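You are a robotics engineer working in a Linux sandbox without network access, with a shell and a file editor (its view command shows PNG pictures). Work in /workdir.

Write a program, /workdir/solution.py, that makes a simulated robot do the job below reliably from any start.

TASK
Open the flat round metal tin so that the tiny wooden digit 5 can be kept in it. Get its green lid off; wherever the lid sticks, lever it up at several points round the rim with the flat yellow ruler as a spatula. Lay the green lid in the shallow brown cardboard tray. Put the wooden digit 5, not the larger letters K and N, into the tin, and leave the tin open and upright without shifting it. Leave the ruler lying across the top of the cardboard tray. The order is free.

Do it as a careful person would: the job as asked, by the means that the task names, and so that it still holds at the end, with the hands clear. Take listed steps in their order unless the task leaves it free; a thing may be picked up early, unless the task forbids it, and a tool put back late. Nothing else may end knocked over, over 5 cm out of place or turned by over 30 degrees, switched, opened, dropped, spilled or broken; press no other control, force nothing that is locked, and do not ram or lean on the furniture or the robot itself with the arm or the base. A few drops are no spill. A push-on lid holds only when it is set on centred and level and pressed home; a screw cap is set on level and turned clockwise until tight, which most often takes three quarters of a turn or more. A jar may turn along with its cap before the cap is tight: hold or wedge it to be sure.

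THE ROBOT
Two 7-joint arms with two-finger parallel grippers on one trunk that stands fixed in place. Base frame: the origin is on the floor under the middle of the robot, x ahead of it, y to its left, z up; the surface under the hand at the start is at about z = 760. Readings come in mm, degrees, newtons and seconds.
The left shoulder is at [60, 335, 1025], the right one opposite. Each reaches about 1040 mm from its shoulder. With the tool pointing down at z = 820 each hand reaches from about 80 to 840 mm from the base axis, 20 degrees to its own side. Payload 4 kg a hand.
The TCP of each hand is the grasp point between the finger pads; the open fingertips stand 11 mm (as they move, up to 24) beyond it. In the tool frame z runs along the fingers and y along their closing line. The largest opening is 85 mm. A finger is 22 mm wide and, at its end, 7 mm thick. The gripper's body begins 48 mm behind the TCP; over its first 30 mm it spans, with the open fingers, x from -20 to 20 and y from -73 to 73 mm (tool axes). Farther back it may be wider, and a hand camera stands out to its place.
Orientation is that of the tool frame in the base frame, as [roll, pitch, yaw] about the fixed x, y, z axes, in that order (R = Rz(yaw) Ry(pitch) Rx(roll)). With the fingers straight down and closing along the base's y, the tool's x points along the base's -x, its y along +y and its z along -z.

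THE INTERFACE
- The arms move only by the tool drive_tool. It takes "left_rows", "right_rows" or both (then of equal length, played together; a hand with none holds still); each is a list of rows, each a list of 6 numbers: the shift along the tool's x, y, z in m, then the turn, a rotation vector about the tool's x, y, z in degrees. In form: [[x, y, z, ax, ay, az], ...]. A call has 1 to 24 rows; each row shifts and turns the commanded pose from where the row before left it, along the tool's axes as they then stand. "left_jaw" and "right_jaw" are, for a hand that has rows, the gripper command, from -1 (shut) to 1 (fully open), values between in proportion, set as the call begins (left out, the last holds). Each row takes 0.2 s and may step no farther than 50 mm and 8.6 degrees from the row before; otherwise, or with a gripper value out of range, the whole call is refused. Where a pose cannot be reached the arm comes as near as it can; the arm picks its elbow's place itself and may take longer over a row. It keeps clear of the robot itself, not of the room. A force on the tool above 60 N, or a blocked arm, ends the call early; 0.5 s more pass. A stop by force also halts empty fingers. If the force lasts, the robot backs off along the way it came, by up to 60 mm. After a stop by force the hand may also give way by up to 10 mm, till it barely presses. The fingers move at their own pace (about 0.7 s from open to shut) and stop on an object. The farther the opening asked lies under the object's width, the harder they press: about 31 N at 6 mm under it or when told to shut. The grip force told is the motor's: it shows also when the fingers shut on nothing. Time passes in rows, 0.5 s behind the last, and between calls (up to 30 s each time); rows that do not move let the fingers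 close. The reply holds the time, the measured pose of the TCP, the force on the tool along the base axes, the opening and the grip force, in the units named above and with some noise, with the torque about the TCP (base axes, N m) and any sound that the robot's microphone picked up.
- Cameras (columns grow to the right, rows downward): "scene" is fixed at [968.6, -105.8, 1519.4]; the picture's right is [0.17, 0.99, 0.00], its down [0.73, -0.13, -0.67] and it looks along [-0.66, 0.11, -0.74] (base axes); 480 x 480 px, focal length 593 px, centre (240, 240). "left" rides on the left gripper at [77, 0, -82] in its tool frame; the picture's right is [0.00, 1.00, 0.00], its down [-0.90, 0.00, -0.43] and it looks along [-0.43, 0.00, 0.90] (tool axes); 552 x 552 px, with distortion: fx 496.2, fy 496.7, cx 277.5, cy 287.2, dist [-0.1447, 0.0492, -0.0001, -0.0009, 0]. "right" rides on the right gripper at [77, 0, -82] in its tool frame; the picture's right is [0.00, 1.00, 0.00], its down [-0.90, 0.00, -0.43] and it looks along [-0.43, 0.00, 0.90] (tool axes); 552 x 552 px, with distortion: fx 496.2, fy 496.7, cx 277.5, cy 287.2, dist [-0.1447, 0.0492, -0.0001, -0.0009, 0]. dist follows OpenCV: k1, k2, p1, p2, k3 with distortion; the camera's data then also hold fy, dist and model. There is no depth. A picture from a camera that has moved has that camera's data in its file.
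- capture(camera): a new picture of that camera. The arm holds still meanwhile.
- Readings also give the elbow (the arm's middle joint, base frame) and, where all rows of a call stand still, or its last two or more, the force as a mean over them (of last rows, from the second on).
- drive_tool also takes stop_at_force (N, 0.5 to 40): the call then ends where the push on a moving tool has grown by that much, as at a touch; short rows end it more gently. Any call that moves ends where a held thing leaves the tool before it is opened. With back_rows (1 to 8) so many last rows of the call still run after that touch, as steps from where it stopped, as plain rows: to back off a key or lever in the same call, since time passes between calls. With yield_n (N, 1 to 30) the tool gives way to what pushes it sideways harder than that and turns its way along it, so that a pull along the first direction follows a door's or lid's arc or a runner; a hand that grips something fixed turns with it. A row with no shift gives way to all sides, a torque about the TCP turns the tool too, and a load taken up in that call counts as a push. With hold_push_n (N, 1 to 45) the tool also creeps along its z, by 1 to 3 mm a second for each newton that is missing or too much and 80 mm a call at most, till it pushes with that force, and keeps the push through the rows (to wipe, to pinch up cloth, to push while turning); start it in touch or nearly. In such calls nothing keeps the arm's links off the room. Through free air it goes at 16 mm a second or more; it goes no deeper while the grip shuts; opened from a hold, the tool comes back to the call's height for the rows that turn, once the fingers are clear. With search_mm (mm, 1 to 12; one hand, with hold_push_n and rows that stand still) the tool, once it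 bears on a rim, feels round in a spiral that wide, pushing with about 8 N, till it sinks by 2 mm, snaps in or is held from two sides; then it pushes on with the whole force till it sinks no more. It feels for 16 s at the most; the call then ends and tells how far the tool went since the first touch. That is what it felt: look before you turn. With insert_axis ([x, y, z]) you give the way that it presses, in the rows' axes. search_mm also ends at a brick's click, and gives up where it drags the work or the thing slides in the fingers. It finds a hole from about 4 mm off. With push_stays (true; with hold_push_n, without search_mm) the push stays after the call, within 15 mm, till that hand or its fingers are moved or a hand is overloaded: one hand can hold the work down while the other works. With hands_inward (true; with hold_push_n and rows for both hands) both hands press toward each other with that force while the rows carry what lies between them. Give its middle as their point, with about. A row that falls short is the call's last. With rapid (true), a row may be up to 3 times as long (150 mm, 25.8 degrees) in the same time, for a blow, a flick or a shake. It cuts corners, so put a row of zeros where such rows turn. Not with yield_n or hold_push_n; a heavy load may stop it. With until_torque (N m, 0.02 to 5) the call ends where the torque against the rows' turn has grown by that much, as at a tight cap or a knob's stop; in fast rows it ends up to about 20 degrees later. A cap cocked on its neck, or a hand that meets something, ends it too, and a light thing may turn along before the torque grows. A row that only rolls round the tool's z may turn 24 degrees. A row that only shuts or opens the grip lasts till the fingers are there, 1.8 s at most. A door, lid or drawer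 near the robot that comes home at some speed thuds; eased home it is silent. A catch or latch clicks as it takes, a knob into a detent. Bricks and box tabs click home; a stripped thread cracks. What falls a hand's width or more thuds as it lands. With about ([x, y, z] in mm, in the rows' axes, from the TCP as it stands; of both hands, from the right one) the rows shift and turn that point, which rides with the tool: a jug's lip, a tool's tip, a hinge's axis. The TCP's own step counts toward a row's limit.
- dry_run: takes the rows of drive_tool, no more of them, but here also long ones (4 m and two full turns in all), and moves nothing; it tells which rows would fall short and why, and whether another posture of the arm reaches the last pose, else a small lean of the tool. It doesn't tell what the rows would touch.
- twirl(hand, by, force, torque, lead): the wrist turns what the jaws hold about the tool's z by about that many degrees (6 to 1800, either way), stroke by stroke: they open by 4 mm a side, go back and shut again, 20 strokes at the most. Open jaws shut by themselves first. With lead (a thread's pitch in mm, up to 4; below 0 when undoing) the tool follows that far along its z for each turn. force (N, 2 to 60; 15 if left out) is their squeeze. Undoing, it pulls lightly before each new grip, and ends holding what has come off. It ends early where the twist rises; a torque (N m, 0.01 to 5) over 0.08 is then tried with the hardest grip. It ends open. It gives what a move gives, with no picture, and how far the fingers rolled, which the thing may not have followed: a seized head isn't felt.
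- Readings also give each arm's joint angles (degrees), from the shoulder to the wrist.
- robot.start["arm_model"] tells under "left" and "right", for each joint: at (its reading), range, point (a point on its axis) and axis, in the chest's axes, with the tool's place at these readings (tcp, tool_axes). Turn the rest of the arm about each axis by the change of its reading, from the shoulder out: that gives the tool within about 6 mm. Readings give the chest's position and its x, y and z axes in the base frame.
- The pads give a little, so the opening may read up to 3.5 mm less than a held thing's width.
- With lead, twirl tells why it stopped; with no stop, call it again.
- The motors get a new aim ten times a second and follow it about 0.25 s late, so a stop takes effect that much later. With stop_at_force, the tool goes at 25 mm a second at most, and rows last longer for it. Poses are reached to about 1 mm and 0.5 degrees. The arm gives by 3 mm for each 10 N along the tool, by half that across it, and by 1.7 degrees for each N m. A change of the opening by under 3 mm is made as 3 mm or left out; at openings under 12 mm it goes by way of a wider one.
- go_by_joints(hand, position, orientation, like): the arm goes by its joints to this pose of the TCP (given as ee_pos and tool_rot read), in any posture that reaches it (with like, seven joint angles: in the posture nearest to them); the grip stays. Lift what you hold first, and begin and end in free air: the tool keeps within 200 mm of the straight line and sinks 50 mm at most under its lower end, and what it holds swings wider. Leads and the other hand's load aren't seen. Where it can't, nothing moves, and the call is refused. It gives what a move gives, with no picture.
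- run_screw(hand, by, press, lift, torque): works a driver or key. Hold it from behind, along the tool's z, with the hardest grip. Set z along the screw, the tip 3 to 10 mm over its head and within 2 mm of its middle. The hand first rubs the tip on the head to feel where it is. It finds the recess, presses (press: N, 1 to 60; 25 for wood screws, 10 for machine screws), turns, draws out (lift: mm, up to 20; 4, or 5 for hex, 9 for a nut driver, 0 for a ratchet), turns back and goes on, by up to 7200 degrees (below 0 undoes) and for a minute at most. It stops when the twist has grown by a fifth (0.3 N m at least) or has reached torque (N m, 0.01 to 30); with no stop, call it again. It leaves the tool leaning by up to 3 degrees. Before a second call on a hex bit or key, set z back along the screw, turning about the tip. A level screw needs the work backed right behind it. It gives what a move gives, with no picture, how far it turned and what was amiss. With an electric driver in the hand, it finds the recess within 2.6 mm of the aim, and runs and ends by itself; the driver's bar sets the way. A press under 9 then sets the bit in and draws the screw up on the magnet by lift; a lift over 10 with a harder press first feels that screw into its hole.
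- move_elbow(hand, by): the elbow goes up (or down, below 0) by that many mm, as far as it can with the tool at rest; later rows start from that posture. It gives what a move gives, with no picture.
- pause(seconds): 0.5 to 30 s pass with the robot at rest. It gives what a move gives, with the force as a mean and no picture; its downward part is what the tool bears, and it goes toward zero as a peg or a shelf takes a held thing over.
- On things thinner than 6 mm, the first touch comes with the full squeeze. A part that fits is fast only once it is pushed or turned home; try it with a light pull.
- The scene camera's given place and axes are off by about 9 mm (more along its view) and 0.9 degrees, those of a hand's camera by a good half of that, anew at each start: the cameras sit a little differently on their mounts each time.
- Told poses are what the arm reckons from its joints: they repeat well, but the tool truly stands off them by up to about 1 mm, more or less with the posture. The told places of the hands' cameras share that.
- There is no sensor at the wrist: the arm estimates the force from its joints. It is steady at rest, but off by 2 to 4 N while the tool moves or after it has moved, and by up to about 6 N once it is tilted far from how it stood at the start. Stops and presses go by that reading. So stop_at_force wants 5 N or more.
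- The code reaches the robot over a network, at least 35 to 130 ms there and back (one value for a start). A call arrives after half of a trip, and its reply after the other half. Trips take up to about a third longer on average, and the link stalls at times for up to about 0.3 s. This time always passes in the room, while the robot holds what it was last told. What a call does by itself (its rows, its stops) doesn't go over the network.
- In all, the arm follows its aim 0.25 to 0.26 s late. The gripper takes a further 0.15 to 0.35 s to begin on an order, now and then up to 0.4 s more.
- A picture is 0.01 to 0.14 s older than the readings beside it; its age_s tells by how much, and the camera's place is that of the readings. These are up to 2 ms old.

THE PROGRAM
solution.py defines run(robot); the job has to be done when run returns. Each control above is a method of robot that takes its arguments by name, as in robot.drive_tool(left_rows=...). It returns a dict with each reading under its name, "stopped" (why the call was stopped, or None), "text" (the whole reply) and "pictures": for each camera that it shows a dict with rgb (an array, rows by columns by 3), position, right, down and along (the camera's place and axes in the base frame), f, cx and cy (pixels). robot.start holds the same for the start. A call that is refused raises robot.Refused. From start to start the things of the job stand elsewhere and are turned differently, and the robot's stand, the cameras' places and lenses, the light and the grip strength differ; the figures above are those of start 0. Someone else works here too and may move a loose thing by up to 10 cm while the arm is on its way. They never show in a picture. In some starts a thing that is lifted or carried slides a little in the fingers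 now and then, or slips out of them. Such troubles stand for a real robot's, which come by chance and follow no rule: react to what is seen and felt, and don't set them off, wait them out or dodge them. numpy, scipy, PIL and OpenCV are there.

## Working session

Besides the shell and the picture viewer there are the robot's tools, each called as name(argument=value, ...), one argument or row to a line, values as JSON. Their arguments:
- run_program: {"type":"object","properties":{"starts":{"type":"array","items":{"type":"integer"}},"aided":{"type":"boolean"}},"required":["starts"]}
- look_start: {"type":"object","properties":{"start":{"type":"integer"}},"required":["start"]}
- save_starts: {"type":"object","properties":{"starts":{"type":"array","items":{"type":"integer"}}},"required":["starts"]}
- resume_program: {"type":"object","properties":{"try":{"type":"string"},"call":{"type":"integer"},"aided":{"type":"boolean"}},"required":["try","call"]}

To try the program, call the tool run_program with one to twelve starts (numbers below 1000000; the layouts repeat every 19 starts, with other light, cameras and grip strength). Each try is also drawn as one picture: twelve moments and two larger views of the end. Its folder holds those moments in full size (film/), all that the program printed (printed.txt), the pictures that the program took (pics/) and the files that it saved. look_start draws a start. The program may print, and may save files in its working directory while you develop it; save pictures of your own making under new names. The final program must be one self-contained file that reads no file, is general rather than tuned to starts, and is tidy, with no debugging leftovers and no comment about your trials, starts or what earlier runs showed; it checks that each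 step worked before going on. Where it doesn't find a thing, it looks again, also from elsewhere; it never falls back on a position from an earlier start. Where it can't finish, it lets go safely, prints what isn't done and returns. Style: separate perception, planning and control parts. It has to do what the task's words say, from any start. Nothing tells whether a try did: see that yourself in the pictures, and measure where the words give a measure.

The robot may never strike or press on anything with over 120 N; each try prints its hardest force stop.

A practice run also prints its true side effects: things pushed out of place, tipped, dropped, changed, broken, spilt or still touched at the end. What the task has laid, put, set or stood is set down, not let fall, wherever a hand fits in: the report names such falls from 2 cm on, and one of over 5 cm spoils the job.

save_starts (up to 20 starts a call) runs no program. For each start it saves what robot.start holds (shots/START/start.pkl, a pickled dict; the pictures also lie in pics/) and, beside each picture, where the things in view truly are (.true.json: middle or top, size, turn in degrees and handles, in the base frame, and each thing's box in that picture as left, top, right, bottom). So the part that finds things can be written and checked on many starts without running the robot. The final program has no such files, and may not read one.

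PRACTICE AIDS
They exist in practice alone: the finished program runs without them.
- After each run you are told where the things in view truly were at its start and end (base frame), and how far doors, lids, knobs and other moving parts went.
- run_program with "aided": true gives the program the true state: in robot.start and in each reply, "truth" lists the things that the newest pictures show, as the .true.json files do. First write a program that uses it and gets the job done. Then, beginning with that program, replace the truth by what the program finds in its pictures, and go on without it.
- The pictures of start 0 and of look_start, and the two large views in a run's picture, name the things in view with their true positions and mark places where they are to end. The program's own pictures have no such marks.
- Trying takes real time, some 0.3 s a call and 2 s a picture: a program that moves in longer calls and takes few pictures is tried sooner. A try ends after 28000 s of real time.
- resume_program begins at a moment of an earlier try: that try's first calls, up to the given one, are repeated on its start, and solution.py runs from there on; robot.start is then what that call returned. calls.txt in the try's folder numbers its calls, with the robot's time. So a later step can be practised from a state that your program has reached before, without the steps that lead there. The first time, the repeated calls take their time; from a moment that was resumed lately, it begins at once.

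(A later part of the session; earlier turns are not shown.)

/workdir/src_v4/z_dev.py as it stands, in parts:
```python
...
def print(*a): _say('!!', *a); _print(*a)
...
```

run_program(
  starts=[200,201,202,203,204,205,206,207,208,209],
  aided=false,
)

```text
start 200: the program ran to its end; ended at 295 s after 174 calls; force stops 0; side effects: none; picture: runs/022_start200/film.png
truly, at the start (base frame, mm): tin lid middle [520.0, 0.0, 775.0], turned 90.0 degrees; carton lid top [494.0, -205.0, 764.0], turned 66.0 degrees; wooden digit five middle [418.0, 90.0, 761.0], turned -67.0 degrees; needle tin middle [520.0, 0.0, 768.0], turned 90.0 degrees; ruler middle [353.0, 45.0, 761.0], turned 85.0 degrees; box lid middle [494.0, -205.0, 772.0], turned 66.0 degrees; plain panel middle [648.0, -197.0, 761.0], turned 85.0 degrees; slotted base middle [620.0, 90.0, 763.0], turned 94.0 degrees; wooden letter n middle [630.0, -295.0, 761.0], turned 65.0 degrees; engraved panel middle [658.0, -73.0, 761.0], turned 96.0 degrees; napkin holder middle [665.0, 325.0, 797.0], turned 93.0 degrees; wooden letter k middle [650.0, -330.0, 761.0], turned 110.0 degrees
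truly, at the end (base frame, mm): tin lid middle [504.0, -181.0, 769.0], turned 87.0 degrees; carton lid top [494.0, -205.0, 764.0], turned 66.0 degrees; wooden digit five middle [520.0, 0.0, 765.0], turned -68.0 degrees; needle tin middle [521.0, 1.0, 768.0], turned 90.0 degrees; ruler middle [495.0, -206.0, 786.0], turned -24.0 degrees; box lid middle [494.0, -205.0, 772.0], turned 66.0 degrees; napkin holder middle [678.0, 450.0, 797.0], turned 86.0 degrees; napkin holder middle [665.0, 575.0, 797.0], turned 88.0 degrees; napkin holder middle [665.0, 325.0, 797.0], turned 93.0 degrees; mixing cup middle [600.0, 700.0, 781.0], turned 90.0 degrees; wooden letter k middle [650.0, -330.0, 761.0], turned 110.0 degrees; wooden letter n middle [630.0, -295.0, 761.0], turned 65.0 degrees; napkin holder middle [742.0, 323.0, 797.0], turned 89.0 degrees; plain panel middle [648.0, -197.0, 761.0], turned 85.0 degrees
The job is done.

start 201: the program ran to its end; ended at 318 s after 181 calls; force stops 0; side effects: none; picture: runs/022_start201/film.png
truly, at the start (base frame, mm): tin lid middle [570.0, 0.0, 775.0], turned 90.0 degrees; carton lid top [521.0, -203.0, 764.0], turned 65.0 degrees; wooden digit five middle [485.0, 43.0, 761.0], turned -83.0 degrees; needle tin middle [570.0, 0.0, 768.0], turned 90.0 degrees; ruler middle [470.0, 242.0, 761.0], turned 93.0 degrees; box lid middle [521.0, -203.0, 772.0], turned 65.0 degrees; napkin holder middle [715.0, 325.0, 797.0], turned 93.0 degrees; slotted base middle [670.0, 90.0, 763.0], turned 94.0 degrees; wooden letter n middle [680.0, -295.0, 761.0], turned 65.0 degrees; wooden letter k middle [700.0, -330.0, 761.0], turned 110.0 degrees; plain panel middle [698.0, -197.0, 761.0], turned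 85.0 degrees; napkin holder middle [792.0, 323.0, 797.0], turned 89.0 degrees; napkin holder middle [728.0, 450.0, 797.0], turned 86.0 degrees; engraved panel middle [708.0, -73.0, 761.0], turned 96.0 degrees
truly, at the end (base frame, mm): tin lid middle [532.0, -181.0, 769.0], turned 85.0 degrees; carton lid top [521.0, -203.0, 764.0], turned 65.0 degrees; wooden digit five middle [570.0, 1.0, 765.0], turned -85.0 degrees; needle tin middle [570.0, 0.0, 768.0], turned 90.0 degrees; ruler middle [522.0, -203.0, 786.0], turned -25.0 degrees; box lid middle [521.0, -203.0, 772.0], turned 65.0 degrees; napkin holder middle [728.0, 450.0, 797.0], turned 86.0 degrees; napkin holder middle [715.0, 325.0, 797.0], turned 93.0 degrees; wooden letter k middle [700.0, -330.0, 761.0], turned 110.0 degrees; wooden letter n middle [680.0, -295.0, 761.0], turned 65.0 degrees; napkin holder middle [792.0, 323.0, 797.0], turned 89.0 degrees; plain panel middle [698.0, -197.0, 761.0], turned 85.0 degrees
Trouble: the ruler is not where it was
The job is done.

start 202: the program ran to its end; ended at 354 s after 200 calls; force stops 0; side effects: none; picture: runs/022_start202/film.png
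truly, at the start (base frame, mm): tin lid middle [570.0, 100.0, 775.0], turned 90.0 degrees; carton lid top [496.0, -109.0, 764.0], turned 102.0 degrees; wooden digit five middle [613.0, 43.0, 761.0], turned -119.0 degrees; needle tin middle [570.0, 100.0, 768.0], turned 90.0 degrees; ruler middle [412.0, 196.0, 761.0], turned -79.0 degrees; box lid middle [496.0, -109.0, 772.0], turned 102.0 degrees; wooden letter n middle [680.0, -195.0, 761.0], turned 65.0 degrees; wooden letter k middle [700.0, -230.0, 761.0], turned 110.0 degrees; plain panel middle [698.0, -97.0, 761.0], turned 85.0 degrees; slotted base middle [670.0, 190.0, 763.0], turned 94.0 degrees; engraved panel middle [708.0, 27.0, 761.0], turned 96.0 degrees; napkin holder middle [715.0, 425.0, 797.0], turned 93.0 degrees; napkin holder middle [792.0, 423.0, 797.0], turned 89.0 degrees; sanding block middle [900.0, -220.0, 775.0], turned 170.0 degrees
truly, at the end (base frame, mm): tin lid middle [492.0, -85.0, 769.0], turned 90.0 degrees; carton lid top [496.0, -109.0, 764.0], turned 101.0 degrees; wooden digit five middle [570.0, 101.0, 765.0], turned -120.0 degrees; needle tin middle [570.0, 101.0, 768.0], turned 90.0 degrees; ruler middle [497.0, -96.0, 786.0], turned 20.0 degrees; box lid middle [496.0, -109.0, 772.0], turned 101.0 degrees; slotted base middle [670.0, 190.0, 763.0], turned 94.0 degrees; wooden letter n middle [680.0, -195.0, 761.0], turned 65.0 degrees
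Trouble: the ruler is not where it was
Trouble: the load has left the fingers
Trouble: the load has left the fingers
The job is done.

start 203: the program ran to its end; ended at 346 s after 201 calls; force stops 0; side effects: none; picture: runs/022_start203/film.png
truly, at the start (base frame, mm): tin lid middle [570.0, 0.0, 775.0], turned 90.0 degrees; carton lid top [509.0, -191.0, 764.0], turned -83.0 degrees; wooden digit five middle [477.0, 128.0, 761.0], turned -35.0 degrees; needle tin middle [570.0, 0.0, 768.0], turned 90.0 degrees; ruler middle [379.0, 17.0, 761.0], turned -82.0 degrees; box lid middle [509.0, -191.0, 772.0], turned -83.0 degrees; wooden letter n middle [680.0, -295.0, 761.0], turned 65.0 degrees; slotted base middle [670.0, 90.0, 763.0], turned 94.0 degrees; plain panel middle [698.0, -197.0, 761.0], turned 85.0 degrees; wooden letter k middle [700.0, -330.0, 761.0], turned 110.0 degrees; engraved panel middle [708.0, -73.0, 761.0], turned 96.0 degrees; napkin holder middle [715.0, 325.0, 797.0], turned 93.0 degrees
truly, at the end (base frame, mm): tin lid middle [510.0, -165.0, 769.0], turned 87.0 degrees; carton lid top [509.0, -191.0, 764.0], turned -83.0 degrees; wooden digit five middle [569.0, -1.0, 765.0], turned -34.0 degrees; needle tin middle [570.0, 0.0, 768.0], turned 90.0 degrees; ruler middle [510.0, -191.0, 786.0], turned 8.0 degrees; box lid middle [509.0, -191.0, 772.0], turned -83.0 degrees; wooden letter k middle [700.0, -330.0, 761.0], turned 110.0 degrees; wooden letter n middle [680.0, -295.0, 761.0], turned 65.0 degrees; plain panel middle [698.0, -197.0, 761.0], turned 85.0 degrees
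Trouble: the ruler is not where it was
Trouble: the load has left the fingers
The job is done.

start 204: the program ran to its end; ended at 376 s after 219 calls; force stops 0; side effects: none; picture: runs/022_start204/film.png
truly, at the start (base frame, mm): tin lid middle [520.0, 0.0, 775.0], turned 90.0 degrees; carton lid top [464.0, -263.0, 764.0], turned 53.0 degrees; wooden digit five middle [430.0, 128.0, 761.0], turned -164.0 degrees; needle tin middle [520.0, 0.0, 768.0], turned 90.0 degrees; ruler middle [352.0, 183.0, 761.0], turned -109.0 degrees; box lid middle [464.0, -263.0, 772.0], turned 53.0 degrees; slotted base middle [620.0, 90.0, 763.0], turned 94.0 degrees; plain panel middle [648.0, -197.0, 761.0], turned 85.0 degrees; wooden letter n middle [630.0, -295.0, 761.0], turned 65.0 degrees; napkin holder middle [665.0, 325.0, 797.0], turned 93.0 degrees; wooden letter k middle [650.0, -330.0, 761.0], turned 110.0 degrees; engraved panel middle [658.0, -73.0, 761.0], turned 96.0 degrees; napkin holder middle [742.0, 323.0, 797.0], turned 89.0 degrees; napkin holder middle [678.0, 450.0, 797.0], turned 86.0 degrees; varnish bottle middle [857.0, 220.0, 820.0], turned 152.0 degrees; napkin holder middle [785.0, 429.0, 798.0], turned 84.0 degrees
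truly, at the end (base frame, mm): tin lid middle [478.0, -244.0, 769.0], turned 94.0 degrees; carton lid top [464.0, -263.0, 764.0], turned 53.0 degrees; wooden digit five middle [521.0, 0.0, 765.0], turned 160.0 degrees; needle tin middle [520.0, 0.0, 768.0], turned 90.0 degrees; ruler middle [464.0, -265.0, 786.0], turned 143.0 degrees; box lid middle [464.0, -263.0, 772.0], turned 53.0 degrees; napkin holder middle [678.0, 450.0, 797.0], turned 86.0 degrees; napkin holder middle [665.0, 325.0, 797.0], turned 93.0 degrees; wooden letter k middle [650.0, -330.0, 761.0], turned 110.0 degrees; wooden letter n middle [630.0, -295.0, 761.0], turned 65.0 degrees; napkin holder middle [742.0, 323.0, 797.0], turned 89.0 degrees; plain panel middle [648.0, -197.0, 761.0], turned 85.0 degrees
Trouble: the ruler is not where it was
Trouble: the ruler is not where it was
Trouble: the load has left the fingers
The job is done.

start 205: the program ran to its end; ended at 296 s after 173 calls; force stops 0; side effects: none; picture: runs/022_start205/film.png
truly, at the start (base frame, mm): tin lid middle [520.0, 50.0, 775.0], turned 90.0 degrees; carton lid top [446.0, -204.0, 764.0], turned -94.0 degrees; wooden digit five middle [575.0, 189.0, 761.0], turned 80.0 degrees; needle tin middle [520.0, 50.0, 768.0], turned 90.0 degrees; ruler middle [337.0, 251.0, 761.0], turned -77.0 degrees; box lid middle [446.0, -204.0, 772.0], turned -94.0 degrees; plain panel middle [648.0, -147.0, 761.0], turned 85.0 degrees; wooden letter n middle [630.0, -245.0, 761.0], turned 65.0 degrees; wooden letter k middle [650.0, -280.0, 761.0], turned 110.0 degrees; engraved panel middle [658.0, -23.0, 761.0], turned 96.0 degrees; napkin holder middle [665.0, 375.0, 797.0], turned 93.0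 degrees; slotted base middle [620.0, 140.0, 763.0], turned 94.0 degrees; napkin holder middle [742.0, 373.0, 797.0], turned 89.0 degrees; napkin holder middle [678.0, 500.0, 797.0], turned 86.0 degrees; scorched panel middle [849.0, -117.0, 761.0], turned 102.0 degrees; sanding block middle [850.0, -270.0, 775.0], turned 170.0 degrees
truly, at the end (base frame, mm): tin lid middle [448.0, -179.0, 769.0], turned 95.0 degrees; carton lid top [446.0, -204.0, 764.0], turned -94.0 degrees; wooden digit five middle [520.0, 51.0, 765.0], turned 80.0 degrees; needle tin middle [520.0, 50.0, 768.0], turned 90.0 degrees; ruler middle [445.0, -204.0, 786.0], turned -4.0 degrees; box lid middle [446.0, -204.0, 772.0], turned -94.0 degrees; napkin holder middle [665.0, 375.0, 797.0], turned 93.0 degrees; wooden letter k middle [650.0, -280.0, 761.0], turned 110.0 degrees; napkin holder middle [742.0, 373.0, 797.0], turned 89.0 degrees; wooden letter n middle [630.0, -245.0, 761.0], turned 65.0 degrees; slotted base middle [620.0, 140.0, 763.0], turned 94.0 degrees; plain panel middle [648.0, -147.0, 761.0], turned 85.0 degrees
Trouble: the load has left the fingers
The job is done.

start 206: the program ran to its end; ended at 296 s after 168 calls; force stops 0; side effects: none; picture: runs/022_start206/film.png
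truly, at the start (base frame, mm): tin lid middle [470.0, 50.0, 775.0], turned 90.0 degrees; carton lid top [420.0, -170.0, 764.0], turned 90.0 degrees; wooden digit five middle [473.0, -12.0, 761.0], turned -83.0 degrees; needle tin middle [470.0, 50.0, 768.0], turned 90.0 degrees; ruler middle [386.0, 293.0, 761.0], turned -54.0 degrees; box lid middle [420.0, -170.0, 772.0], turned 90.0 degrees; slotted base middle [570.0, 140.0, 763.0], turned 94.0 degrees; napkin holder middle [615.0, 375.0, 797.0], turned 93.0 degrees; napkin holder middle [692.0, 373.0, 797.0], turned 89.0 degrees; plain panel middle [598.0, -147.0, 761.0], turned 85.0 degrees; engraved panel middle [608.0, -23.0, 761.0], turned 96.0 degrees; wooden letter n middle [580.0, -245.0, 761.0], turned 65.0 degrees; varnish bottle middle [807.0, 270.0, 820.0], turned 152.0 degrees; wooden letter k middle [600.0, -280.0, 761.0], turned 110.0 degrees; bottle cap middle [800.0, 359.0, 768.0], turned 90.0 degrees
truly, at the end (base frame, mm): tin lid middle [419.0, -144.0, 769.0], turned 91.0 degrees; carton lid top [420.0, -170.0, 764.0], turned 90.0 degrees; wooden digit five middle [470.0, 50.0, 765.0], turned -84.0 degrees; needle tin middle [470.0, 50.0, 768.0], turned 90.0 degrees; ruler middle [419.0, -170.0, 786.0], turned 1.0 degrees; box lid middle [420.0, -170.0, 772.0], turned 90.0 degrees; wooden letter n middle [580.0, -245.0, 761.0], turned 65.0 degrees; slotted base middle [570.0, 140.0, 763.0], turned 94.0 degrees; plain panel middle [598.0, -147.0, 761.0], turned 85.0 degrees
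The job is done.

start 207: the program ran to its end; ended at 300 s after 173 calls; force stops 0; side effects: none; picture: runs/022_start207/film.png
truly, at the start (base frame, mm): tin lid middle [520.0, 0.0, 775.0], turned 90.0 degrees; carton lid top [411.0, -197.0, 764.0], turned 80.0 degrees; wooden digit five middle [444.0, 55.0, 761.0], turned 52.0 degrees; needle tin middle [520.0, 0.0, 768.0], turned 90.0 degrees; ruler middle [370.0, 174.0, 761.0], turned -94.0 degrees; box lid middle [411.0, -197.0, 772.0], turned 80.0 degrees; plain panel middle [648.0, -197.0, 761.0], turned 85.0 degrees; wooden letter n middle [630.0, -295.0, 761.0], turned 65.0 degrees; slotted base middle [620.0, 90.0, 763.0], turned 94.0 degrees; engraved panel middle [658.0, -73.0, 761.0], turned 96.0 degrees; napkin holder middle [665.0, 325.0, 797.0], turned 93.0 degrees; wooden letter k middle [650.0, -330.0, 761.0], turned 110.0 degrees
truly, at the end (base frame, mm): tin lid middle [417.0, -173.0, 769.0], turned 90.0 degrees; carton lid top [411.0, -197.0, 764.0], turned 80.0 degrees; wooden digit five middle [519.0, -1.0, 765.0], turned 52.0 degrees; needle tin middle [519.0, -2.0, 768.0], turned 90.0 degrees; ruler middle [411.0, -197.0, 786.0], turned -11.0 degrees; box lid middle [411.0, -197.0, 772.0], turned 80.0 degrees; plain panel middle [648.0, -197.0, 761.0], turned 85.0 degrees
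The job is done.

start 208: the program ran to its end; ended at 403 s after 236 calls; force stops 0; side effects: none; picture: runs/022_start208/film.png
truly, at the start (base frame, mm): tin lid middle [470.0, 0.0, 775.0], turned 90.0 degrees; carton lid top [413.0, -193.0, 764.0], turned 98.0 degrees; wooden digit five middle [395.0, 237.0, 761.0], turned -122.0 degrees; needle tin middle [470.0, 0.0, 768.0], turned 90.0 degrees; ruler middle [286.0, 129.0, 761.0], turned 82.0 degrees; box lid middle [413.0, -193.0, 772.0], turned 98.0 degrees; napkin holder middle [615.0, 325.0, 797.0], turned 93.0 degrees; plain panel middle [598.0, -197.0, 761.0], turned 85.0 degrees; engraved panel middle [608.0, -73.0, 761.0], turned 96.0 degrees; napkin holder middle [692.0, 323.0, 797.0], turned 89.0 degrees; slotted base middle [570.0, 90.0, 763.0], turned 94.0 degrees; wooden letter n middle [580.0, -295.0, 761.0], turned 65.0 degrees; napkin holder middle [628.0, 450.0, 797.0], turned 86.0 degrees; wooden letter k middle [600.0, -330.0, 761.0], turned 110.0 degrees; napkin holder middle [735.0, 430.0, 798.0], turned 84.0 degrees; varnish bottle middle [807.0, 220.0, 820.0], turned 152.0 degrees
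truly, at the end (base frame, mm): tin lid middle [411.0, -167.0, 769.0], turned 87.0 degrees; carton lid top [413.0, -193.0, 764.0], turned 98.0 degrees; wooden digit five middle [471.0, 1.0, 765.0], turned -122.0 degrees; needle tin middle [471.0, 0.0, 768.0], turned 90.0 degrees; ruler middle [414.0, -193.0, 786.0], turned -172.0 degrees; box lid middle [413.0, -193.0, 772.0], turned 98.0 degrees; napkin holder middle [615.0, 325.0, 797.0], turned 93.0 degrees; wooden letter k middle [600.0, -330.0, 761.0], turned 110.0 degrees; wooden letter n middle [580.0, -295.0, 761.0], turned 65.0 degrees; napkin holder middle [692.0, 323.0, 797.0], turned 89.0 degrees; plain panel middle [598.0, -197.0, 761.0], turned 85.0 degrees; paper sheet middle [809.0, 473.0, 760.0], its own corners [[918.0, 267.0, 760.0], [904.0, 679.0, 760.0], [669.0, 671.0, 760.0], [720.0, 277.0, 760.0]], 100% lying open
Trouble: the load has left the fingers
Trouble: the load has left the fingers
Trouble: the load has left the fingers
Trouble: the load has left the fingers
The job is done.

start 209: the program ran to its end; ended at 366 s after 211 calls; force stops 0; side effects: none; picture: runs/022_start209/film.png
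truly, at the start (base frame, mm): tin lid middle [520.0, 50.0, 775.0], turned 90.0 degrees; carton lid top [409.0, -164.0, 764.0], turned -130.0 degrees; wooden digit five middle [576.0, -22.0, 761.0], turned -101.0 degrees; needle tin middle [520.0, 50.0, 768.0], turned 90.0 degrees; ruler middle [387.0, 291.0, 761.0], turned -150.0 degrees; box lid middle [409.0, -164.0, 772.0], turned -130.0 degrees; slotted base middle [620.0, 140.0, 763.0], turned 94.0 degrees; napkin holder middle [665.0, 375.0, 797.0], turned 93.0 degrees; engraved panel middle [658.0, -23.0, 761.0], turned 96.0 degrees; napkin holder middle [742.0, 373.0, 797.0], turned 89.0 degrees; wooden letter n middle [630.0, -245.0, 761.0], turned 65.0 degrees; plain panel middle [648.0, -147.0, 761.0], turned 85.0 degrees; wooden letter k middle [650.0, -280.0, 761.0], turned 110.0 degrees; varnish bottle middle [857.0, 270.0, 820.0], turned 152.0 degrees
truly, at the end (base frame, mm): tin lid middle [424.0, -146.0, 769.0], turned 90.0 degrees; carton lid top [409.0, -164.0, 764.0], turned -130.0 degrees; wooden digit five middle [521.0, 50.0, 765.0], turned -100.0 degrees; needle tin middle [520.0, 50.0, 768.0], turned 90.0 degrees; ruler middle [408.0, -164.0, 786.0], turned -40.0 degrees; box lid middle [409.0, -164.0, 772.0], turned -130.0 degrees; napkin holder middle [665.0, 375.0, 797.0], turned 93.0 degrees; wooden letter k middle [650.0, -280.0, 761.0], turned 110.0 degrees; wooden letter n middle [630.0, -245.0, 761.0], turned 65.0 degrees; slotted base middle [620.0, 140.0, 763.0], turned 94.0 degrees; plain panel middle [648.0, -147.0, 761.0], turned 85.0 degrees
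Trouble: the load has left the fingers
Trouble: the load has left the fingers
The job is done.
```

View /workdir/runs/022_start208/film.png

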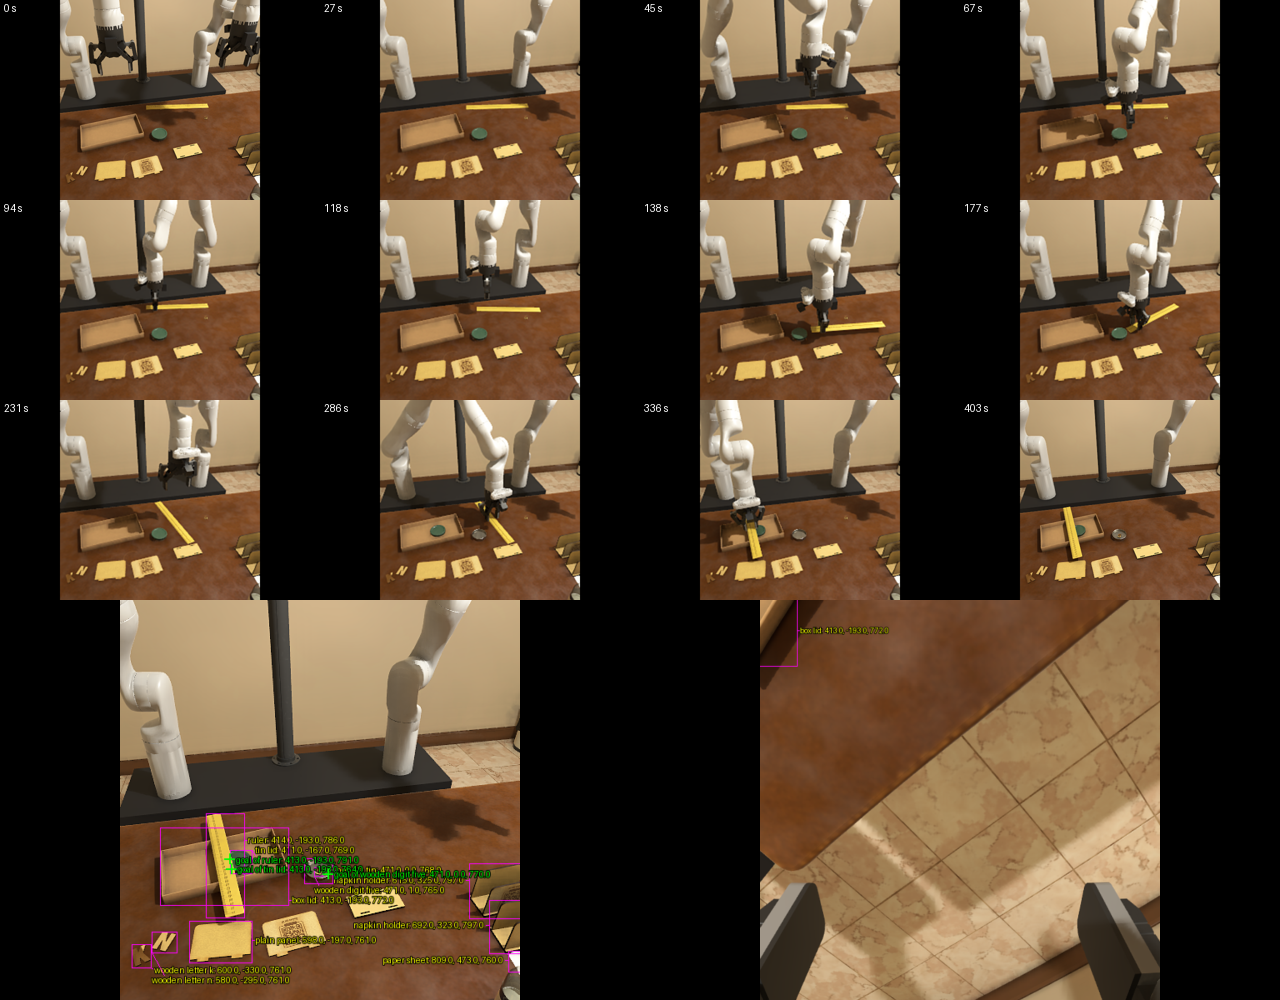

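View /workdir/runs/022_start202/film.png

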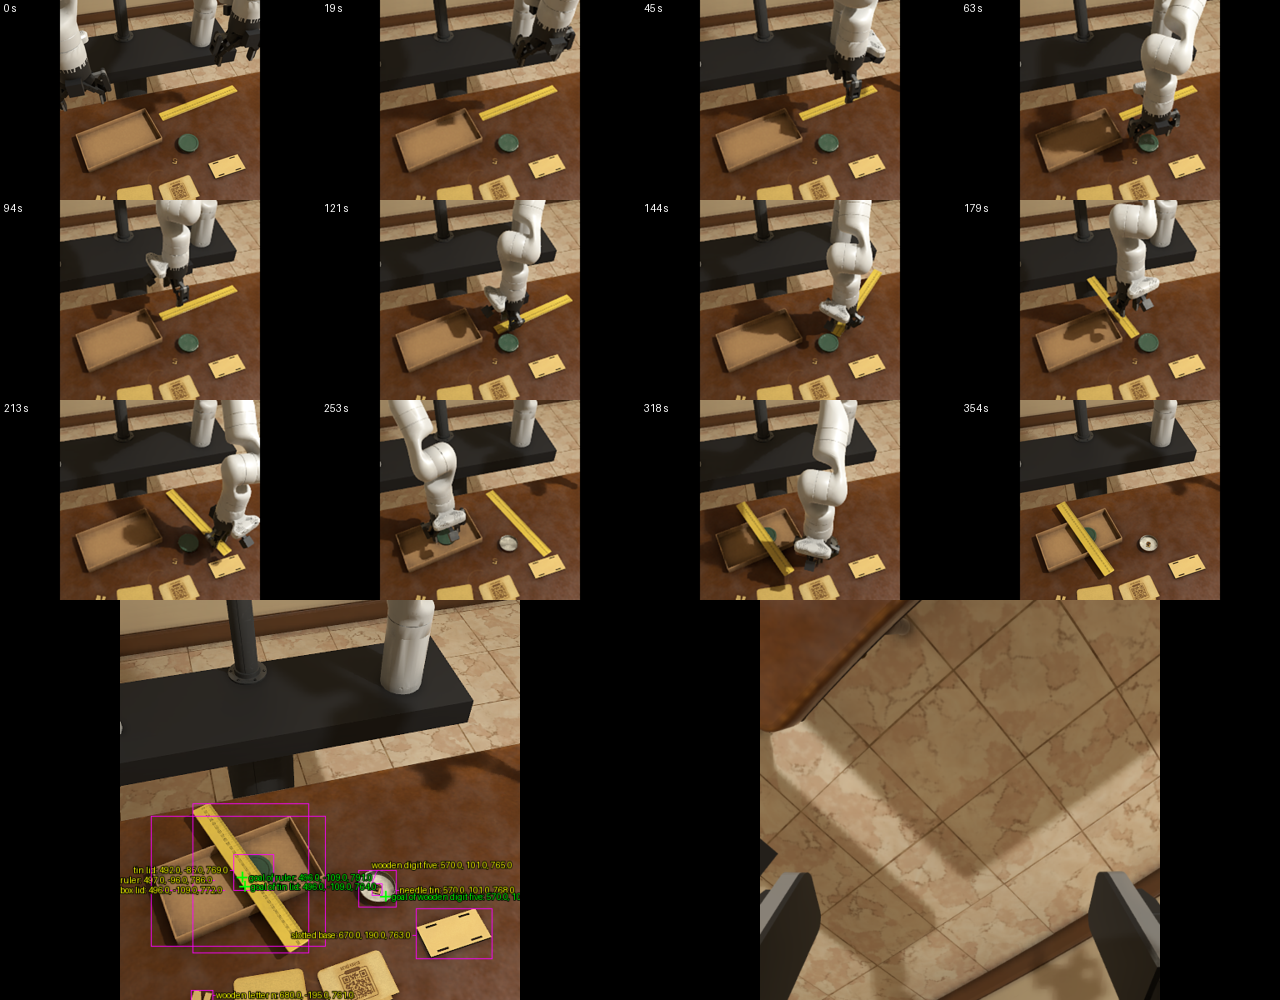

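run_program(
  starts=[210,211,212,213,214,215,216,217,218,219],
  aided=false,
)

```text
start 210: the program ran to its end; ended at 340 s after 207 calls; force stops 0; side effects: none; picture: runs/023_start210/film.png
truly, at the start (base frame, mm): tin lid middle [520.0, 0.0, 775.0], turned 90.0 degrees; carton lid top [414.0, -225.0, 764.0], turned 92.0 degrees; wooden digit five middle [589.0, -144.0, 761.0], turned 156.0 degrees; needle tin middle [520.0, 0.0, 768.0], turned 90.0 degrees; ruler middle [392.0, 218.0, 761.0], turned 133.0 degrees; box lid middle [414.0, -225.0, 772.0], turned 92.0 degrees; wooden letter n middle [630.0, -295.0, 761.0], turned 65.0 degrees; wooden letter k middle [650.0, -330.0, 761.0], turned 110.0 degrees; plain panel middle [648.0, -197.0, 761.0], turned 85.0 degrees; slotted base middle [620.0, 90.0, 763.0], turned 94.0 degrees; engraved panel middle [658.0, -73.0, 761.0], turned 96.0 degrees; sanding block middle [850.0, -320.0, 775.0], turned 170.0 degrees; napkin holder middle [665.0, 325.0, 797.0], turned 93.0 degrees; scorched panel middle [849.0, -167.0, 761.0], turned 102.0 degrees; napkin holder middle [742.0, 323.0, 797.0], turned 89.0 degrees
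truly, at the end (base frame, mm): tin lid middle [414.0, -200.0, 769.0], turned 102.0 degrees; carton lid top [414.0, -225.0, 764.0], turned 92.0 degrees; wooden digit five middle [520.0, 0.0, 765.0], turned -26.0 degrees; needle tin middle [520.0, 0.0, 768.0], turned 90.0 degrees; ruler middle [414.0, -226.0, 786.0], turned -178.0 degrees; box lid middle [414.0, -225.0, 772.0], turned 92.0 degrees; napkin holder middle [665.0, 325.0, 797.0], turned 93.0 degrees; wooden letter k middle [650.0, -330.0, 761.0], turned 110.0 degrees; wooden letter n middle [630.0, -295.0, 761.0], turned 65.0 degrees; plain panel middle [648.0, -197.0, 761.0], turned 85.0 degrees
Trouble: the load has left the fingers
Trouble: the load has left the fingers
The job is done.

start 211: the program ran to its end; ended at 350 s after 208 calls; force stops 0; side effects: none; picture: runs/023_start211/film.png
truly, at the start (base frame, mm): tin lid middle [470.0, 50.0, 775.0], turned 90.0 degrees; carton lid top [423.0, -192.0, 764.0], turned -56.0 degrees; wooden digit five middle [514.0, 208.0, 761.0], turned 119.0 degrees; needle tin middle [470.0, 50.0, 768.0], turned 90.0 degrees; ruler middle [355.0, 211.0, 761.0], turned -70.0 degrees; box lid middle [423.0, -192.0, 772.0], turned -56.0 degrees; slotted base middle [570.0, 140.0, 763.0], turned 94.0 degrees; napkin holder middle [615.0, 375.0, 797.0], turned 93.0 degrees; plain panel middle [598.0, -147.0, 761.0], turned 85.0 degrees; napkin holder middle [692.0, 373.0, 797.0], turned 89.0 degrees; wooden letter n middle [580.0, -245.0, 761.0], turned 65.0 degrees; engraved panel middle [608.0, -23.0, 761.0], turned 96.0 degrees; wooden letter k middle [600.0, -280.0, 761.0], turned 110.0 degrees; napkin holder middle [628.0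, 500.0, 797.0], turned 86.0 degrees; varnish bottle middle [807.0, 270.0, 820.0], turned 152.0 degrees; napkin holder middle [735.0, 480.0, 798.0], turned 84.0 degrees
truly, at the end (base frame, mm): tin lid middle [409.0, -172.0, 769.0], turned 91.0 degrees; carton lid top [423.0, -192.0, 764.0], turned -56.0 degrees; wooden digit five middle [471.0, 49.0, 765.0], turned 120.0 degrees; needle tin middle [470.0, 49.0, 768.0], turned 90.0 degrees; ruler middle [415.0, -162.0, 786.0], turned 35.0 degrees; box lid middle [423.0, -192.0, 772.0], turned -56.0 degrees; napkin holder middle [615.0, 375.0, 797.0], turned 93.0 degrees; wooden letter k middle [600.0, -280.0, 761.0], turned 110.0 degrees; wooden letter n middle [580.0, -245.0, 761.0], turned 65.0 degrees; slotted base middle [570.0, 140.0, 763.0], turned 94.0 degrees; plain panel middle [598.0, -147.0, 761.0], turned 85.0 degrees
Trouble: the load has left the fingers
Trouble: the load has left the fingers
Trouble: the load has left the fingers
Trouble: the load has left the fingers
The job is done.

start 212: the program ran to its end; ended at 304 s after 174 calls; force stops 0; side effects: none; picture: runs/023_start212/film.png
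truly, at the start (base frame, mm): tin lid middle [520.0, 50.0, 775.0], turned 90.0 degrees; carton lid top [456.0, -112.0, 764.0], turned -28.0 degrees; wooden digit five middle [394.0, 209.0, 761.0], turned 99.0 degrees; needle tin middle [520.0, 50.0, 768.0], turned 90.0 degrees; ruler middle [427.0, 145.0, 761.0], turned 174.0 degrees; box lid middle [456.0, -112.0, 772.0], turned -28.0 degrees; plain panel middle [648.0, -147.0, 761.0], turned 85.0 degrees; wooden letter n middle [630.0, -245.0, 761.0], turned 65.0 degrees; engraved panel middle [658.0, -23.0, 761.0], turned 96.0 degrees; wooden letter k middle [650.0, -280.0, 761.0], turned 110.0 degrees; napkin holder middle [665.0, 375.0, 797.0], turned 93.0 degrees; slotted base middle [620.0, 140.0, 763.0], turned 94.0 degrees; scorched panel middle [849.0, -116.0, 761.0], turned 102.0 degrees; sanding block middle [850.0, -270.0, 775.0], turned 170.0 degrees; napkin holder middle [742.0, 373.0, 797.0], turned 89.0 degrees; napkin holder middle [678.0, 500.0, 797.0], turned 86.0 degrees
truly, at the end (base frame, mm): tin lid middle [433.0, -101.0, 769.0], turned 91.0 degrees; carton lid top [456.0, -112.0, 764.0], turned -28.0 degrees; wooden digit five middle [522.0, 50.0, 765.0], turned 102.0 degrees; needle tin middle [521.0, 50.0, 768.0], turned 89.0 degrees; ruler middle [465.0, -139.0, 786.0], turned -118.0 degrees; box lid middle [456.0, -112.0, 772.0], turned -28.0 degrees; wooden letter k middle [650.0, -280.0, 761.0], turned 110.0 degrees; wooden letter n middle [630.0, -245.0, 761.0], turned 65.0 degrees; slotted base middle [620.0, 140.0, 763.0], turned 94.0 degrees; plain panel middle [648.0, -147.0, 761.0], turned 85.0 degrees
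The job is done.

start 213: the program ran to its end; ended at 307 s after 171 calls; force stops 0; side effects: none; picture: runs/023_start213/film.png
truly, at the start (base frame, mm): tin lid middle [520.0, 0.0, 775.0], turned 90.0 degrees; carton lid top [454.0, -265.0, 764.0], turned 90.0 degrees; wooden digit five middle [506.0, 211.0, 761.0], turned 12.0 degrees; needle tin middle [520.0, 0.0, 768.0], turned 90.0 degrees; ruler middle [338.0, 62.0, 761.0], turned -84.0 degrees; box lid middle [454.0, -265.0, 772.0], turned 90.0 degrees; wooden letter n middle [630.0, -295.0, 761.0], turned 65.0 degrees; wooden letter k middle [650.0, -330.0, 761.0], turned 110.0 degrees; plain panel middle [648.0, -197.0, 761.0], turned 85.0 degrees; slotted base middle [620.0, 90.0, 763.0], turned 94.0 degrees; engraved panel middle [658.0, -73.0, 761.0], turned 96.0 degrees; napkin holder middle [665.0, 325.0, 797.0], turned 93.0 degrees
truly, at the end (base frame, mm): tin lid middle [454.0, -240.0, 769.0], turned 89.0 degrees; carton lid top [454.0, -265.0, 764.0], turned 90.0 degrees; wooden digit five middle [521.0, 0.0, 765.0], turned 12.0 degrees; needle tin middle [521.0, -1.0, 768.0], turned 90.0 degrees; ruler middle [451.0, -267.0, 786.0], turned 179.0 degrees; box lid middle [454.0, -265.0, 772.0], turned 90.0 degrees; napkin holder middle [665.0, 325.0, 797.0], turned 93.0 degrees; wooden letter k middle [650.0, -330.0, 761.0], turned 110.0 degrees; wooden letter n middle [630.0, -295.0, 761.0], turned 65.0 degrees; napkin holder middle [742.0, 323.0, 797.0], turned 89.0 degrees; plain panel middle [648.0, -197.0, 761.0], turned 85.0 degrees
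The job is done.

start 214: the program ran to its end; ended at 294 s after 170 calls; force stops 0; side effects: none; picture: runs/023_start214/film.png
truly, at the start (base frame, mm): tin lid middle [520.0, 50.0, 775.0], turned 90.0 degrees; carton lid top [439.0, -220.0, 764.0], turned -26.0 degrees; wooden digit five middle [582.0, -63.0, 761.0], turned -51.0 degrees; needle tin middle [520.0, 50.0, 768.0], turned 90.0 degrees; ruler middle [333.0, 75.0, 761.0], turned 82.0 degrees; box lid middle [439.0, -220.0, 772.0], turned -26.0 degrees; slotted base middle [620.0, 140.0, 763.0], turned 94.0 degrees; wooden letter n middle [630.0, -245.0, 761.0], turned 65.0 degrees; wooden letter k middle [650.0, -280.0, 761.0], turned 110.0 degrees; plain panel middle [648.0, -147.0, 761.0], turned 85.0 degrees; engraved panel middle [658.0, -23.0, 761.0], turned 96.0 degrees; napkin holder middle [665.0, 375.0, 797.0], turned 93.0 degrees; napkin holder middle [742.0, 373.0, 797.0], turned 89.0 degrees; varnish bottle middle [857.0, 270.0, 820.0], turned 152.0 degrees; sanding block middle [850.0, -270.0, 775.0], turned 170.0 degrees
truly, at the end (base frame, mm): tin lid middle [416.0, -209.0, 769.0], turned 93.0 degrees; carton lid top [439.0, -220.0, 764.0], turned -26.0 degrees; wooden digit five middle [520.0, 50.0, 765.0], turned -50.0 degrees; needle tin middle [520.0, 50.0, 768.0], turned 90.0 degrees; ruler middle [442.0, -218.0, 786.0], turned 64.0 degrees; box lid middle [439.0, -220.0, 772.0], turned -26.0 degrees; napkin holder middle [678.0, 500.0, 797.0], turned 86.0 degrees; napkin holder middle [665.0, 375.0, 797.0], turned 93.0 degrees; napkin holder middle [665.0, 625.0, 797.0], turned 88.0 degrees; napkin holder middle [742.0, 373.0, 797.0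], turned 89.0 degrees; napkin holder middle [785.0, 479.0, 798.0], turned 84.0 degrees; napkin holder middle [765.0, 607.0, 798.0], turned 86.0 degrees; slotted base middle [620.0, 140.0, 763.0], turned 94.0 degrees
The job is done.

start 215: the program ran to its end; ended at 290 s after 168 calls; force stops 0; side effects: none; picture: runs/023_start215/film.png
truly, at the start (base frame, mm): tin lid middle [470.0, 100.0, 775.0], turned 90.0 degrees; carton lid top [367.0, -164.0, 764.0], turned 62.0 degrees; wooden digit five middle [239.0, 58.0, 761.0], turned -13.0 degrees; ruler middle [291.0, 282.0, 761.0], turned -66.0 degrees; box lid middle [367.0, -164.0, 772.0], turned 62.0 degrees; wooden letter n middle [580.0, -195.0, 761.0], turned 65.0 degrees; plain panel middle [598.0, -97.0, 761.0], turned 85.0 degrees; wooden letter k middle [600.0, -230.0, 761.0], turned 110.0 degrees; slotted base middle [570.0, 190.0, 763.0], turned 94.0 degrees; engraved panel middle [608.0, 27.0, 761.0], turned 96.0 degrees; napkin holder middle [615.0, 425.0, 797.0], turned 93.0 degrees; sanding block middle [800.0, -220.0, 775.0], turned 170.0 degrees; scorched panel middle [799.0, -66.0, 761.0], turned 102.0 degrees; napkin holder middle [692.0, 423.0, 797.0], turned 89.0 degrees; varnish bottle middle [807.0, 320.0, 820.0], turned 152.0 degrees; napkin holder middle [628.0, 550.0, 797.0], turned 86.0 degrees
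truly, at the end (base frame, mm): tin lid middle [380.0, -143.0, 769.0], turned 92.0 degrees; carton lid top [367.0, -164.0, 764.0], turned 62.0 degrees; wooden digit five middle [470.0, 102.0, 765.0], turned -15.0 degrees; needle tin middle [470.0, 100.0, 768.0], turned 90.0 degrees; ruler middle [367.0, -162.0, 786.0], turned 152.0 degrees; box lid middle [367.0, -164.0, 772.0], turned 62.0 degrees; wooden letter k middle [600.0, -230.0, 761.0], turned 110.0 degrees; slotted base middle [570.0, 190.0, 763.0], turned 94.0 degrees; wooden letter n middle [580.0, -195.0, 761.0], turned 65.0 degrees
The job is done.

start 216: the program ran to its end; ended at 341 s after 192 calls; force stops 0; side effects: none; picture: runs/023_start216/film.png
truly, at the start (base frame, mm): tin lid middle [520.0, 100.0, 775.0], turned 90.0 degrees; carton lid top [438.0, -161.0, 764.0], turned -55.0 degrees; wooden digit five middle [288.0, -60.0, 761.0], turned -4.0 degrees; needle tin middle [520.0, 100.0, 768.0], turned 90.0 degrees; ruler middle [410.0, 262.0, 761.0], turned 25.0 degrees; box lid middle [438.0, -161.0, 772.0], turned -55.0 degrees; wooden letter n middle [630.0, -195.0, 761.0], turned 65.0 degrees; wooden letter k middle [650.0, -230.0, 761.0], turned 110.0 degrees; plain panel middle [648.0, -97.0, 761.0], turned 85.0 degrees; engraved panel middle [658.0, 27.0, 761.0], turned 96.0 degrees; slotted base middle [620.0, 190.0, 763.0], turned 94.0 degrees; sanding block middle [850.0, -220.0, 775.0], turned 170.0 degrees; scorched panel middle [849.0, -66.0, 761.0], turned 102.0 degrees
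truly, at the end (base frame, mm): tin lid middle [423.0, -139.0, 769.0], turned 85.0 degrees; carton lid top [438.0, -161.0, 764.0], turned -55.0 degrees; wooden digit five middle [520.0, 100.0, 765.0], turned -4.0 degrees; needle tin middle [519.0, 101.0, 768.0], turned 90.0 degrees; ruler middle [439.0, -159.0, 786.0], turned 35.0 degrees; box lid middle [438.0, -161.0, 772.0], turned -55.0 degrees; wooden letter k middle [650.0, -230.0, 761.0], turned 110.0 degrees; slotted base middle [620.0, 190.0, 763.0], turned 94.0 degrees; wooden letter n middle [630.0, -195.0, 761.0], turned 65.0 degrees
Trouble: the load has left the fingers
Trouble: the load has left the fingers
The job is done.

start 217: the program ran to its end; ended at 306 s after 169 calls; force stops 0; side effects: none; picture: runs/023_start217/film.png
truly, at the start (base frame, mm): tin lid middle [470.0, 0.0, 775.0], turned 90.0 degrees; carton lid top [444.0, -254.0, 764.0], turned 78.0 degrees; wooden digit five middle [299.0, 166.0, 761.0], turned -159.0 degrees; needle tin middle [470.0, 0.0, 768.0], turned 90.0 degrees; ruler middle [378.0, 60.0, 761.0], turned 100.0 degrees; box lid middle [444.0, -254.0, 772.0], turned 78.0 degrees; wooden letter n middle [580.0, -295.0, 761.0], turned 65.0 degrees; wooden letter k middle [600.0, -330.0, 761.0], turned 110.0 degrees; plain panel middle [598.0, -197.0, 761.0], turned 85.0 degrees; engraved panel middle [608.0, -73.0, 761.0], turned 96.0 degrees; slotted base middle [570.0, 90.0, 763.0], turned 94.0 degrees; napkin holder middle [615.0, 325.0, 797.0], turned 93.0 degrees; sanding block middle [800.0, -320.0, 775.0], turned 170.0 degrees; scorched panel middle [799.0, -167.0, 761.0], turned 102.0 degrees; napkin holder middle [692.0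, 323.0, 797.0], turned 89.0 degrees; napkin holder middle [628.0, 450.0, 797.0], turned 86.0 degrees
truly, at the end (base frame, mm): tin lid middle [450.0, -230.0, 769.0], turned 87.0 degrees; carton lid top [444.0, -254.0, 764.0], turned 78.0 degrees; wooden digit five middle [470.0, 0.0, 765.0], turned -158.0 degrees; needle tin middle [470.0, 0.0, 768.0], turned 90.0 degrees; ruler middle [444.0, -252.0, 786.0], turned 168.0 degrees; box lid middle [444.0, -254.0, 772.0], turned 78.0 degrees; napkin holder middle [615.0, 325.0, 797.0], turned 93.0 degrees; wooden letter k middle [600.0, -330.0, 761.0], turned 110.0 degrees; wooden letter n middle [580.0, -295.0, 761.0], turned 65.0 degrees; plain panel middle [598.0, -197.0, 761.0], turned 85.0 degrees
The job is done.

start 218: the program ran to its end; ended at 298 s after 172 calls; force stops 0; side effects: none; picture: runs/023_start218/film.png
truly, at the start (base frame, mm): tin lid middle [470.0, 0.0, 775.0], turned 90.0 degrees; carton lid top [374.0, -195.0, 764.0], turned -44.0 degrees; wooden digit five middle [534.0, -165.0, 761.0], turned -111.0 degrees; needle tin middle [470.0, 0.0, 768.0], turned 90.0 degrees; ruler middle [289.0, 107.0, 761.0], turned -99.0 degrees; box lid middle [374.0, -195.0, 772.0], turned -44.0 degrees; wooden letter n middle [580.0, -295.0, 761.0], turned 65.0 degrees; wooden letter k middle [600.0, -330.0, 761.0], turned 110.0 degrees; slotted base middle [570.0, 90.0, 763.0], turned 94.0 degrees; plain panel middle [598.0, -197.0, 761.0], turned 85.0 degrees; napkin holder middle [615.0, 325.0, 797.0], turned 93.0 degrees; napkin holder middle [692.0, 323.0, 797.0], turned 89.0 degrees; engraved panel middle [608.0, -73.0, 761.0], turned 96.0 degrees; sanding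 block middle [800.0, -320.0, 775.0], turned 170.0 degrees; varnish bottle middle [807.0, 220.0, 820.0], turned 152.0 degrees; scorched panel middle [799.0, -166.0, 761.0], turned 102.0 degrees
truly, at the end (base frame, mm): tin lid middle [356.0, -177.0, 769.0], turned 86.0 degrees; carton lid top [374.0, -195.0, 764.0], turned -44.0 degrees; wooden digit five middle [470.0, -1.0, 765.0], turned -108.0 degrees; needle tin middle [470.0, -1.0, 768.0], turned 90.0 degrees; ruler middle [375.0, -194.0, 786.0], turned -134.0 degrees; box lid middle [374.0, -195.0, 772.0], turned -44.0 degrees; wooden letter k middle [600.0, -330.0, 761.0], turned 110.0 degrees; wooden letter n middle [580.0, -295.0, 761.0], turned 65.0 degrees; plain panel middle [598.0, -197.0, 761.0], turned 85.0 degrees; sanding block middle [800.0, -320.0, 775.0], turned 170.0 degrees
The job is done.

start 219: the program ran to its end; ended at 301 s after 169 calls; force stops 0; side effects: none; picture: runs/023_start219/film.png
truly, at the start (base frame, mm): tin lid middle [520.0, 0.0, 775.0], turned 90.0 degrees; carton lid top [494.0, -205.0, 764.0], turned 66.0 degrees; wooden digit five middle [418.0, 90.0, 761.0], turned -67.0 degrees; needle tin middle [520.0, 0.0, 768.0], turned 90.0 degrees; ruler middle [353.0, 45.0, 761.0], turned 85.0 degrees; box lid middle [494.0, -205.0, 772.0], turned 66.0 degrees; wooden letter n middle [630.0, -295.0, 761.0], turned 65.0 degrees; wooden letter k middle [650.0, -330.0, 761.0], turned 110.0 degrees; plain panel middle [648.0, -197.0, 761.0], turned 85.0 degrees; slotted base middle [620.0, 90.0, 763.0], turned 94.0 degrees; sanding block middle [850.0, -320.0, 775.0], turned 170.0 degrees; engraved panel middle [658.0, -73.0, 761.0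], turned 96.0 degrees; napkin holder middle [665.0, 325.0, 797.0], turned 93.0 degrees; scorched panel middle [849.0, -166.0, 761.0], turned 102.0 degrees
truly, at the end (base frame, mm): tin lid middle [505.0, -181.0, 769.0], turned 87.0 degrees; ruler middle [493.0, -204.0, 786.0], turned -24.0 degrees; box lid middle [494.0, -205.0, 772.0], turned 66.0 degrees; napkin holder middle [678.0, 450.0, 797.0], turned 86.0 degrees; napkin holder middle [665.0, 575.0, 797.0], turned 88.0 degrees; napkin holder middle [665.0, 325.0, 797.0], turned 93.0 degrees; wooden letter k middle [650.0, -330.0, 761.0], turned 110.0 degrees; mixing cup middle [600.0, 700.0, 781.0], turned 90.0 degrees; wooden letter n middle [630.0, -295.0, 761.0], turned 65.0 degrees; napkin holder middle [765.0, 557.0, 798.0], turned 86.0 degrees; napkin holder middle [742.0, 323.0, 797.0], turned 89.0 degrees; napkin holder middle [785.0, 430.0, 798.0], turned 84.0 degrees; plain panel middle [648.0, -197.0, 761.0], turned 85.0 degrees; glue cap middle [670.0, 756.0, 771.0], turned -144.0 degrees; glue tube middle [706.0, 776.0, 766.0], turned -144.0 degrees
The job is done.
```

```bash
cd /workdir; md5sum solution.py dev/final_v2.py runs/022_start200/solution.py runs/023_start219/solution.py
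for d in runs/022_start* runs/023_start*; do echo "$(basename $d) slips=$(grep -c 'left the fingers\|slid' $d/printed.txt) moved=$(grep -c 'not where' $d/printed.txt) other=$(grep Trouble $d/printed.txt | grep -vc 'left the fingers\|slid\|not where') $(tail -1 $d/printed.txt)"; done
ls runs/023_start219/film; ls runs/023_start219/pics | grep png | tail -6
python3 - <<'E'
import glob,cv2,numpy as np
d='/workdir/runs/023_start219/'
ps=sorted(glob.glob(d+'pics/*.png'))[-4:]; fs=sorted(glob.glob(d+'film/*.png')+glob.glob(d+'film/*.jpg'))[-2:]
print(ps,fs)
t=[cv2.resize(cv2.imread(p),(480,480)) for p in ps+fs]
while len(t)<6: t.append(np.zeros_like(t[0]))
cv2.imwrite('/workdir/dev/m.png',np.vstack([np.hstack(t[:3]),np.hstack(t[3:6])]))
E
```

```text
d0a93d64f6afbe4976c3ea9031b774d8  solution.py
d0a93d64f6afbe4976c3ea9031b774d8  dev/final_v2.py
d0a93d64f6afbe4976c3ea9031b774d8  runs/022_start200/solution.py
d0a93d64f6afbe4976c3ea9031b774d8  runs/023_start219/solution.py
022_start200 slips=0 moved=0 other=0 The job is done.
022_start201 slips=0 moved=1 other=0 The job is done.
022_start202 slips=2 moved=1 other=0 The job is done.
022_start203 slips=1 moved=1 other=0 The job is done.
022_start204 slips=1 moved=2 other=0 The job is done.
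022_start205 slips=1 moved=0 other=0 The job is done.
022_start206 slips=0 moved=0 other=0 The job is done.
022_start207 slips=0 moved=0 other=0 The job is done.
022_start208 slips=4 moved=0 other=0 The job is done.
022_start209 slips=2 moved=0 other=0 The job is done.
023_start210 slips=2 moved=0 other=0 The job is done.
023_start211 slips=4 moved=0 other=0 The job is done.
023_start212 slips=0 moved=0 other=0 The job is done.
023_start213 slips=0 moved=0 other=0 The job is done.
023_start214 slips=0 moved=0 other=0 The job is done.
023_start215 slips=0 moved=0 other=0 The job is done.
023_start216 slips=2 moved=0 other=0 The job is done.
023_start217 slips=0 moved=0 other=0 The job is done.
023_start218 slips=0 moved=0 other=0 The job is done.
023_start219 slips=0 moved=0 other=0 The job is done.
00_0s.png
01_26s.png
02_47s.png
03_67s.png
04_89s.png
05_109s.png
06_134s.png
07_162s.png
08_190s.png
09_223s.png
10_262s.png
11_301s.png
171_right.png
175_right.png
183_right.png
195_right.png
198_right.png
200_right.png
['/workdir/runs/023_start219/pics/183_right.png', '/workdir/runs/023_start219/pics/195_right.png', '/workdir/runs/023_start219/pics/198_right.png', '/workdir/runs/023_start219/pics/200_right.png'] ['/workdir/runs/023_start219/film/10_262s.png', '/workdir/runs/023_start219/film/11_301s.png']
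```

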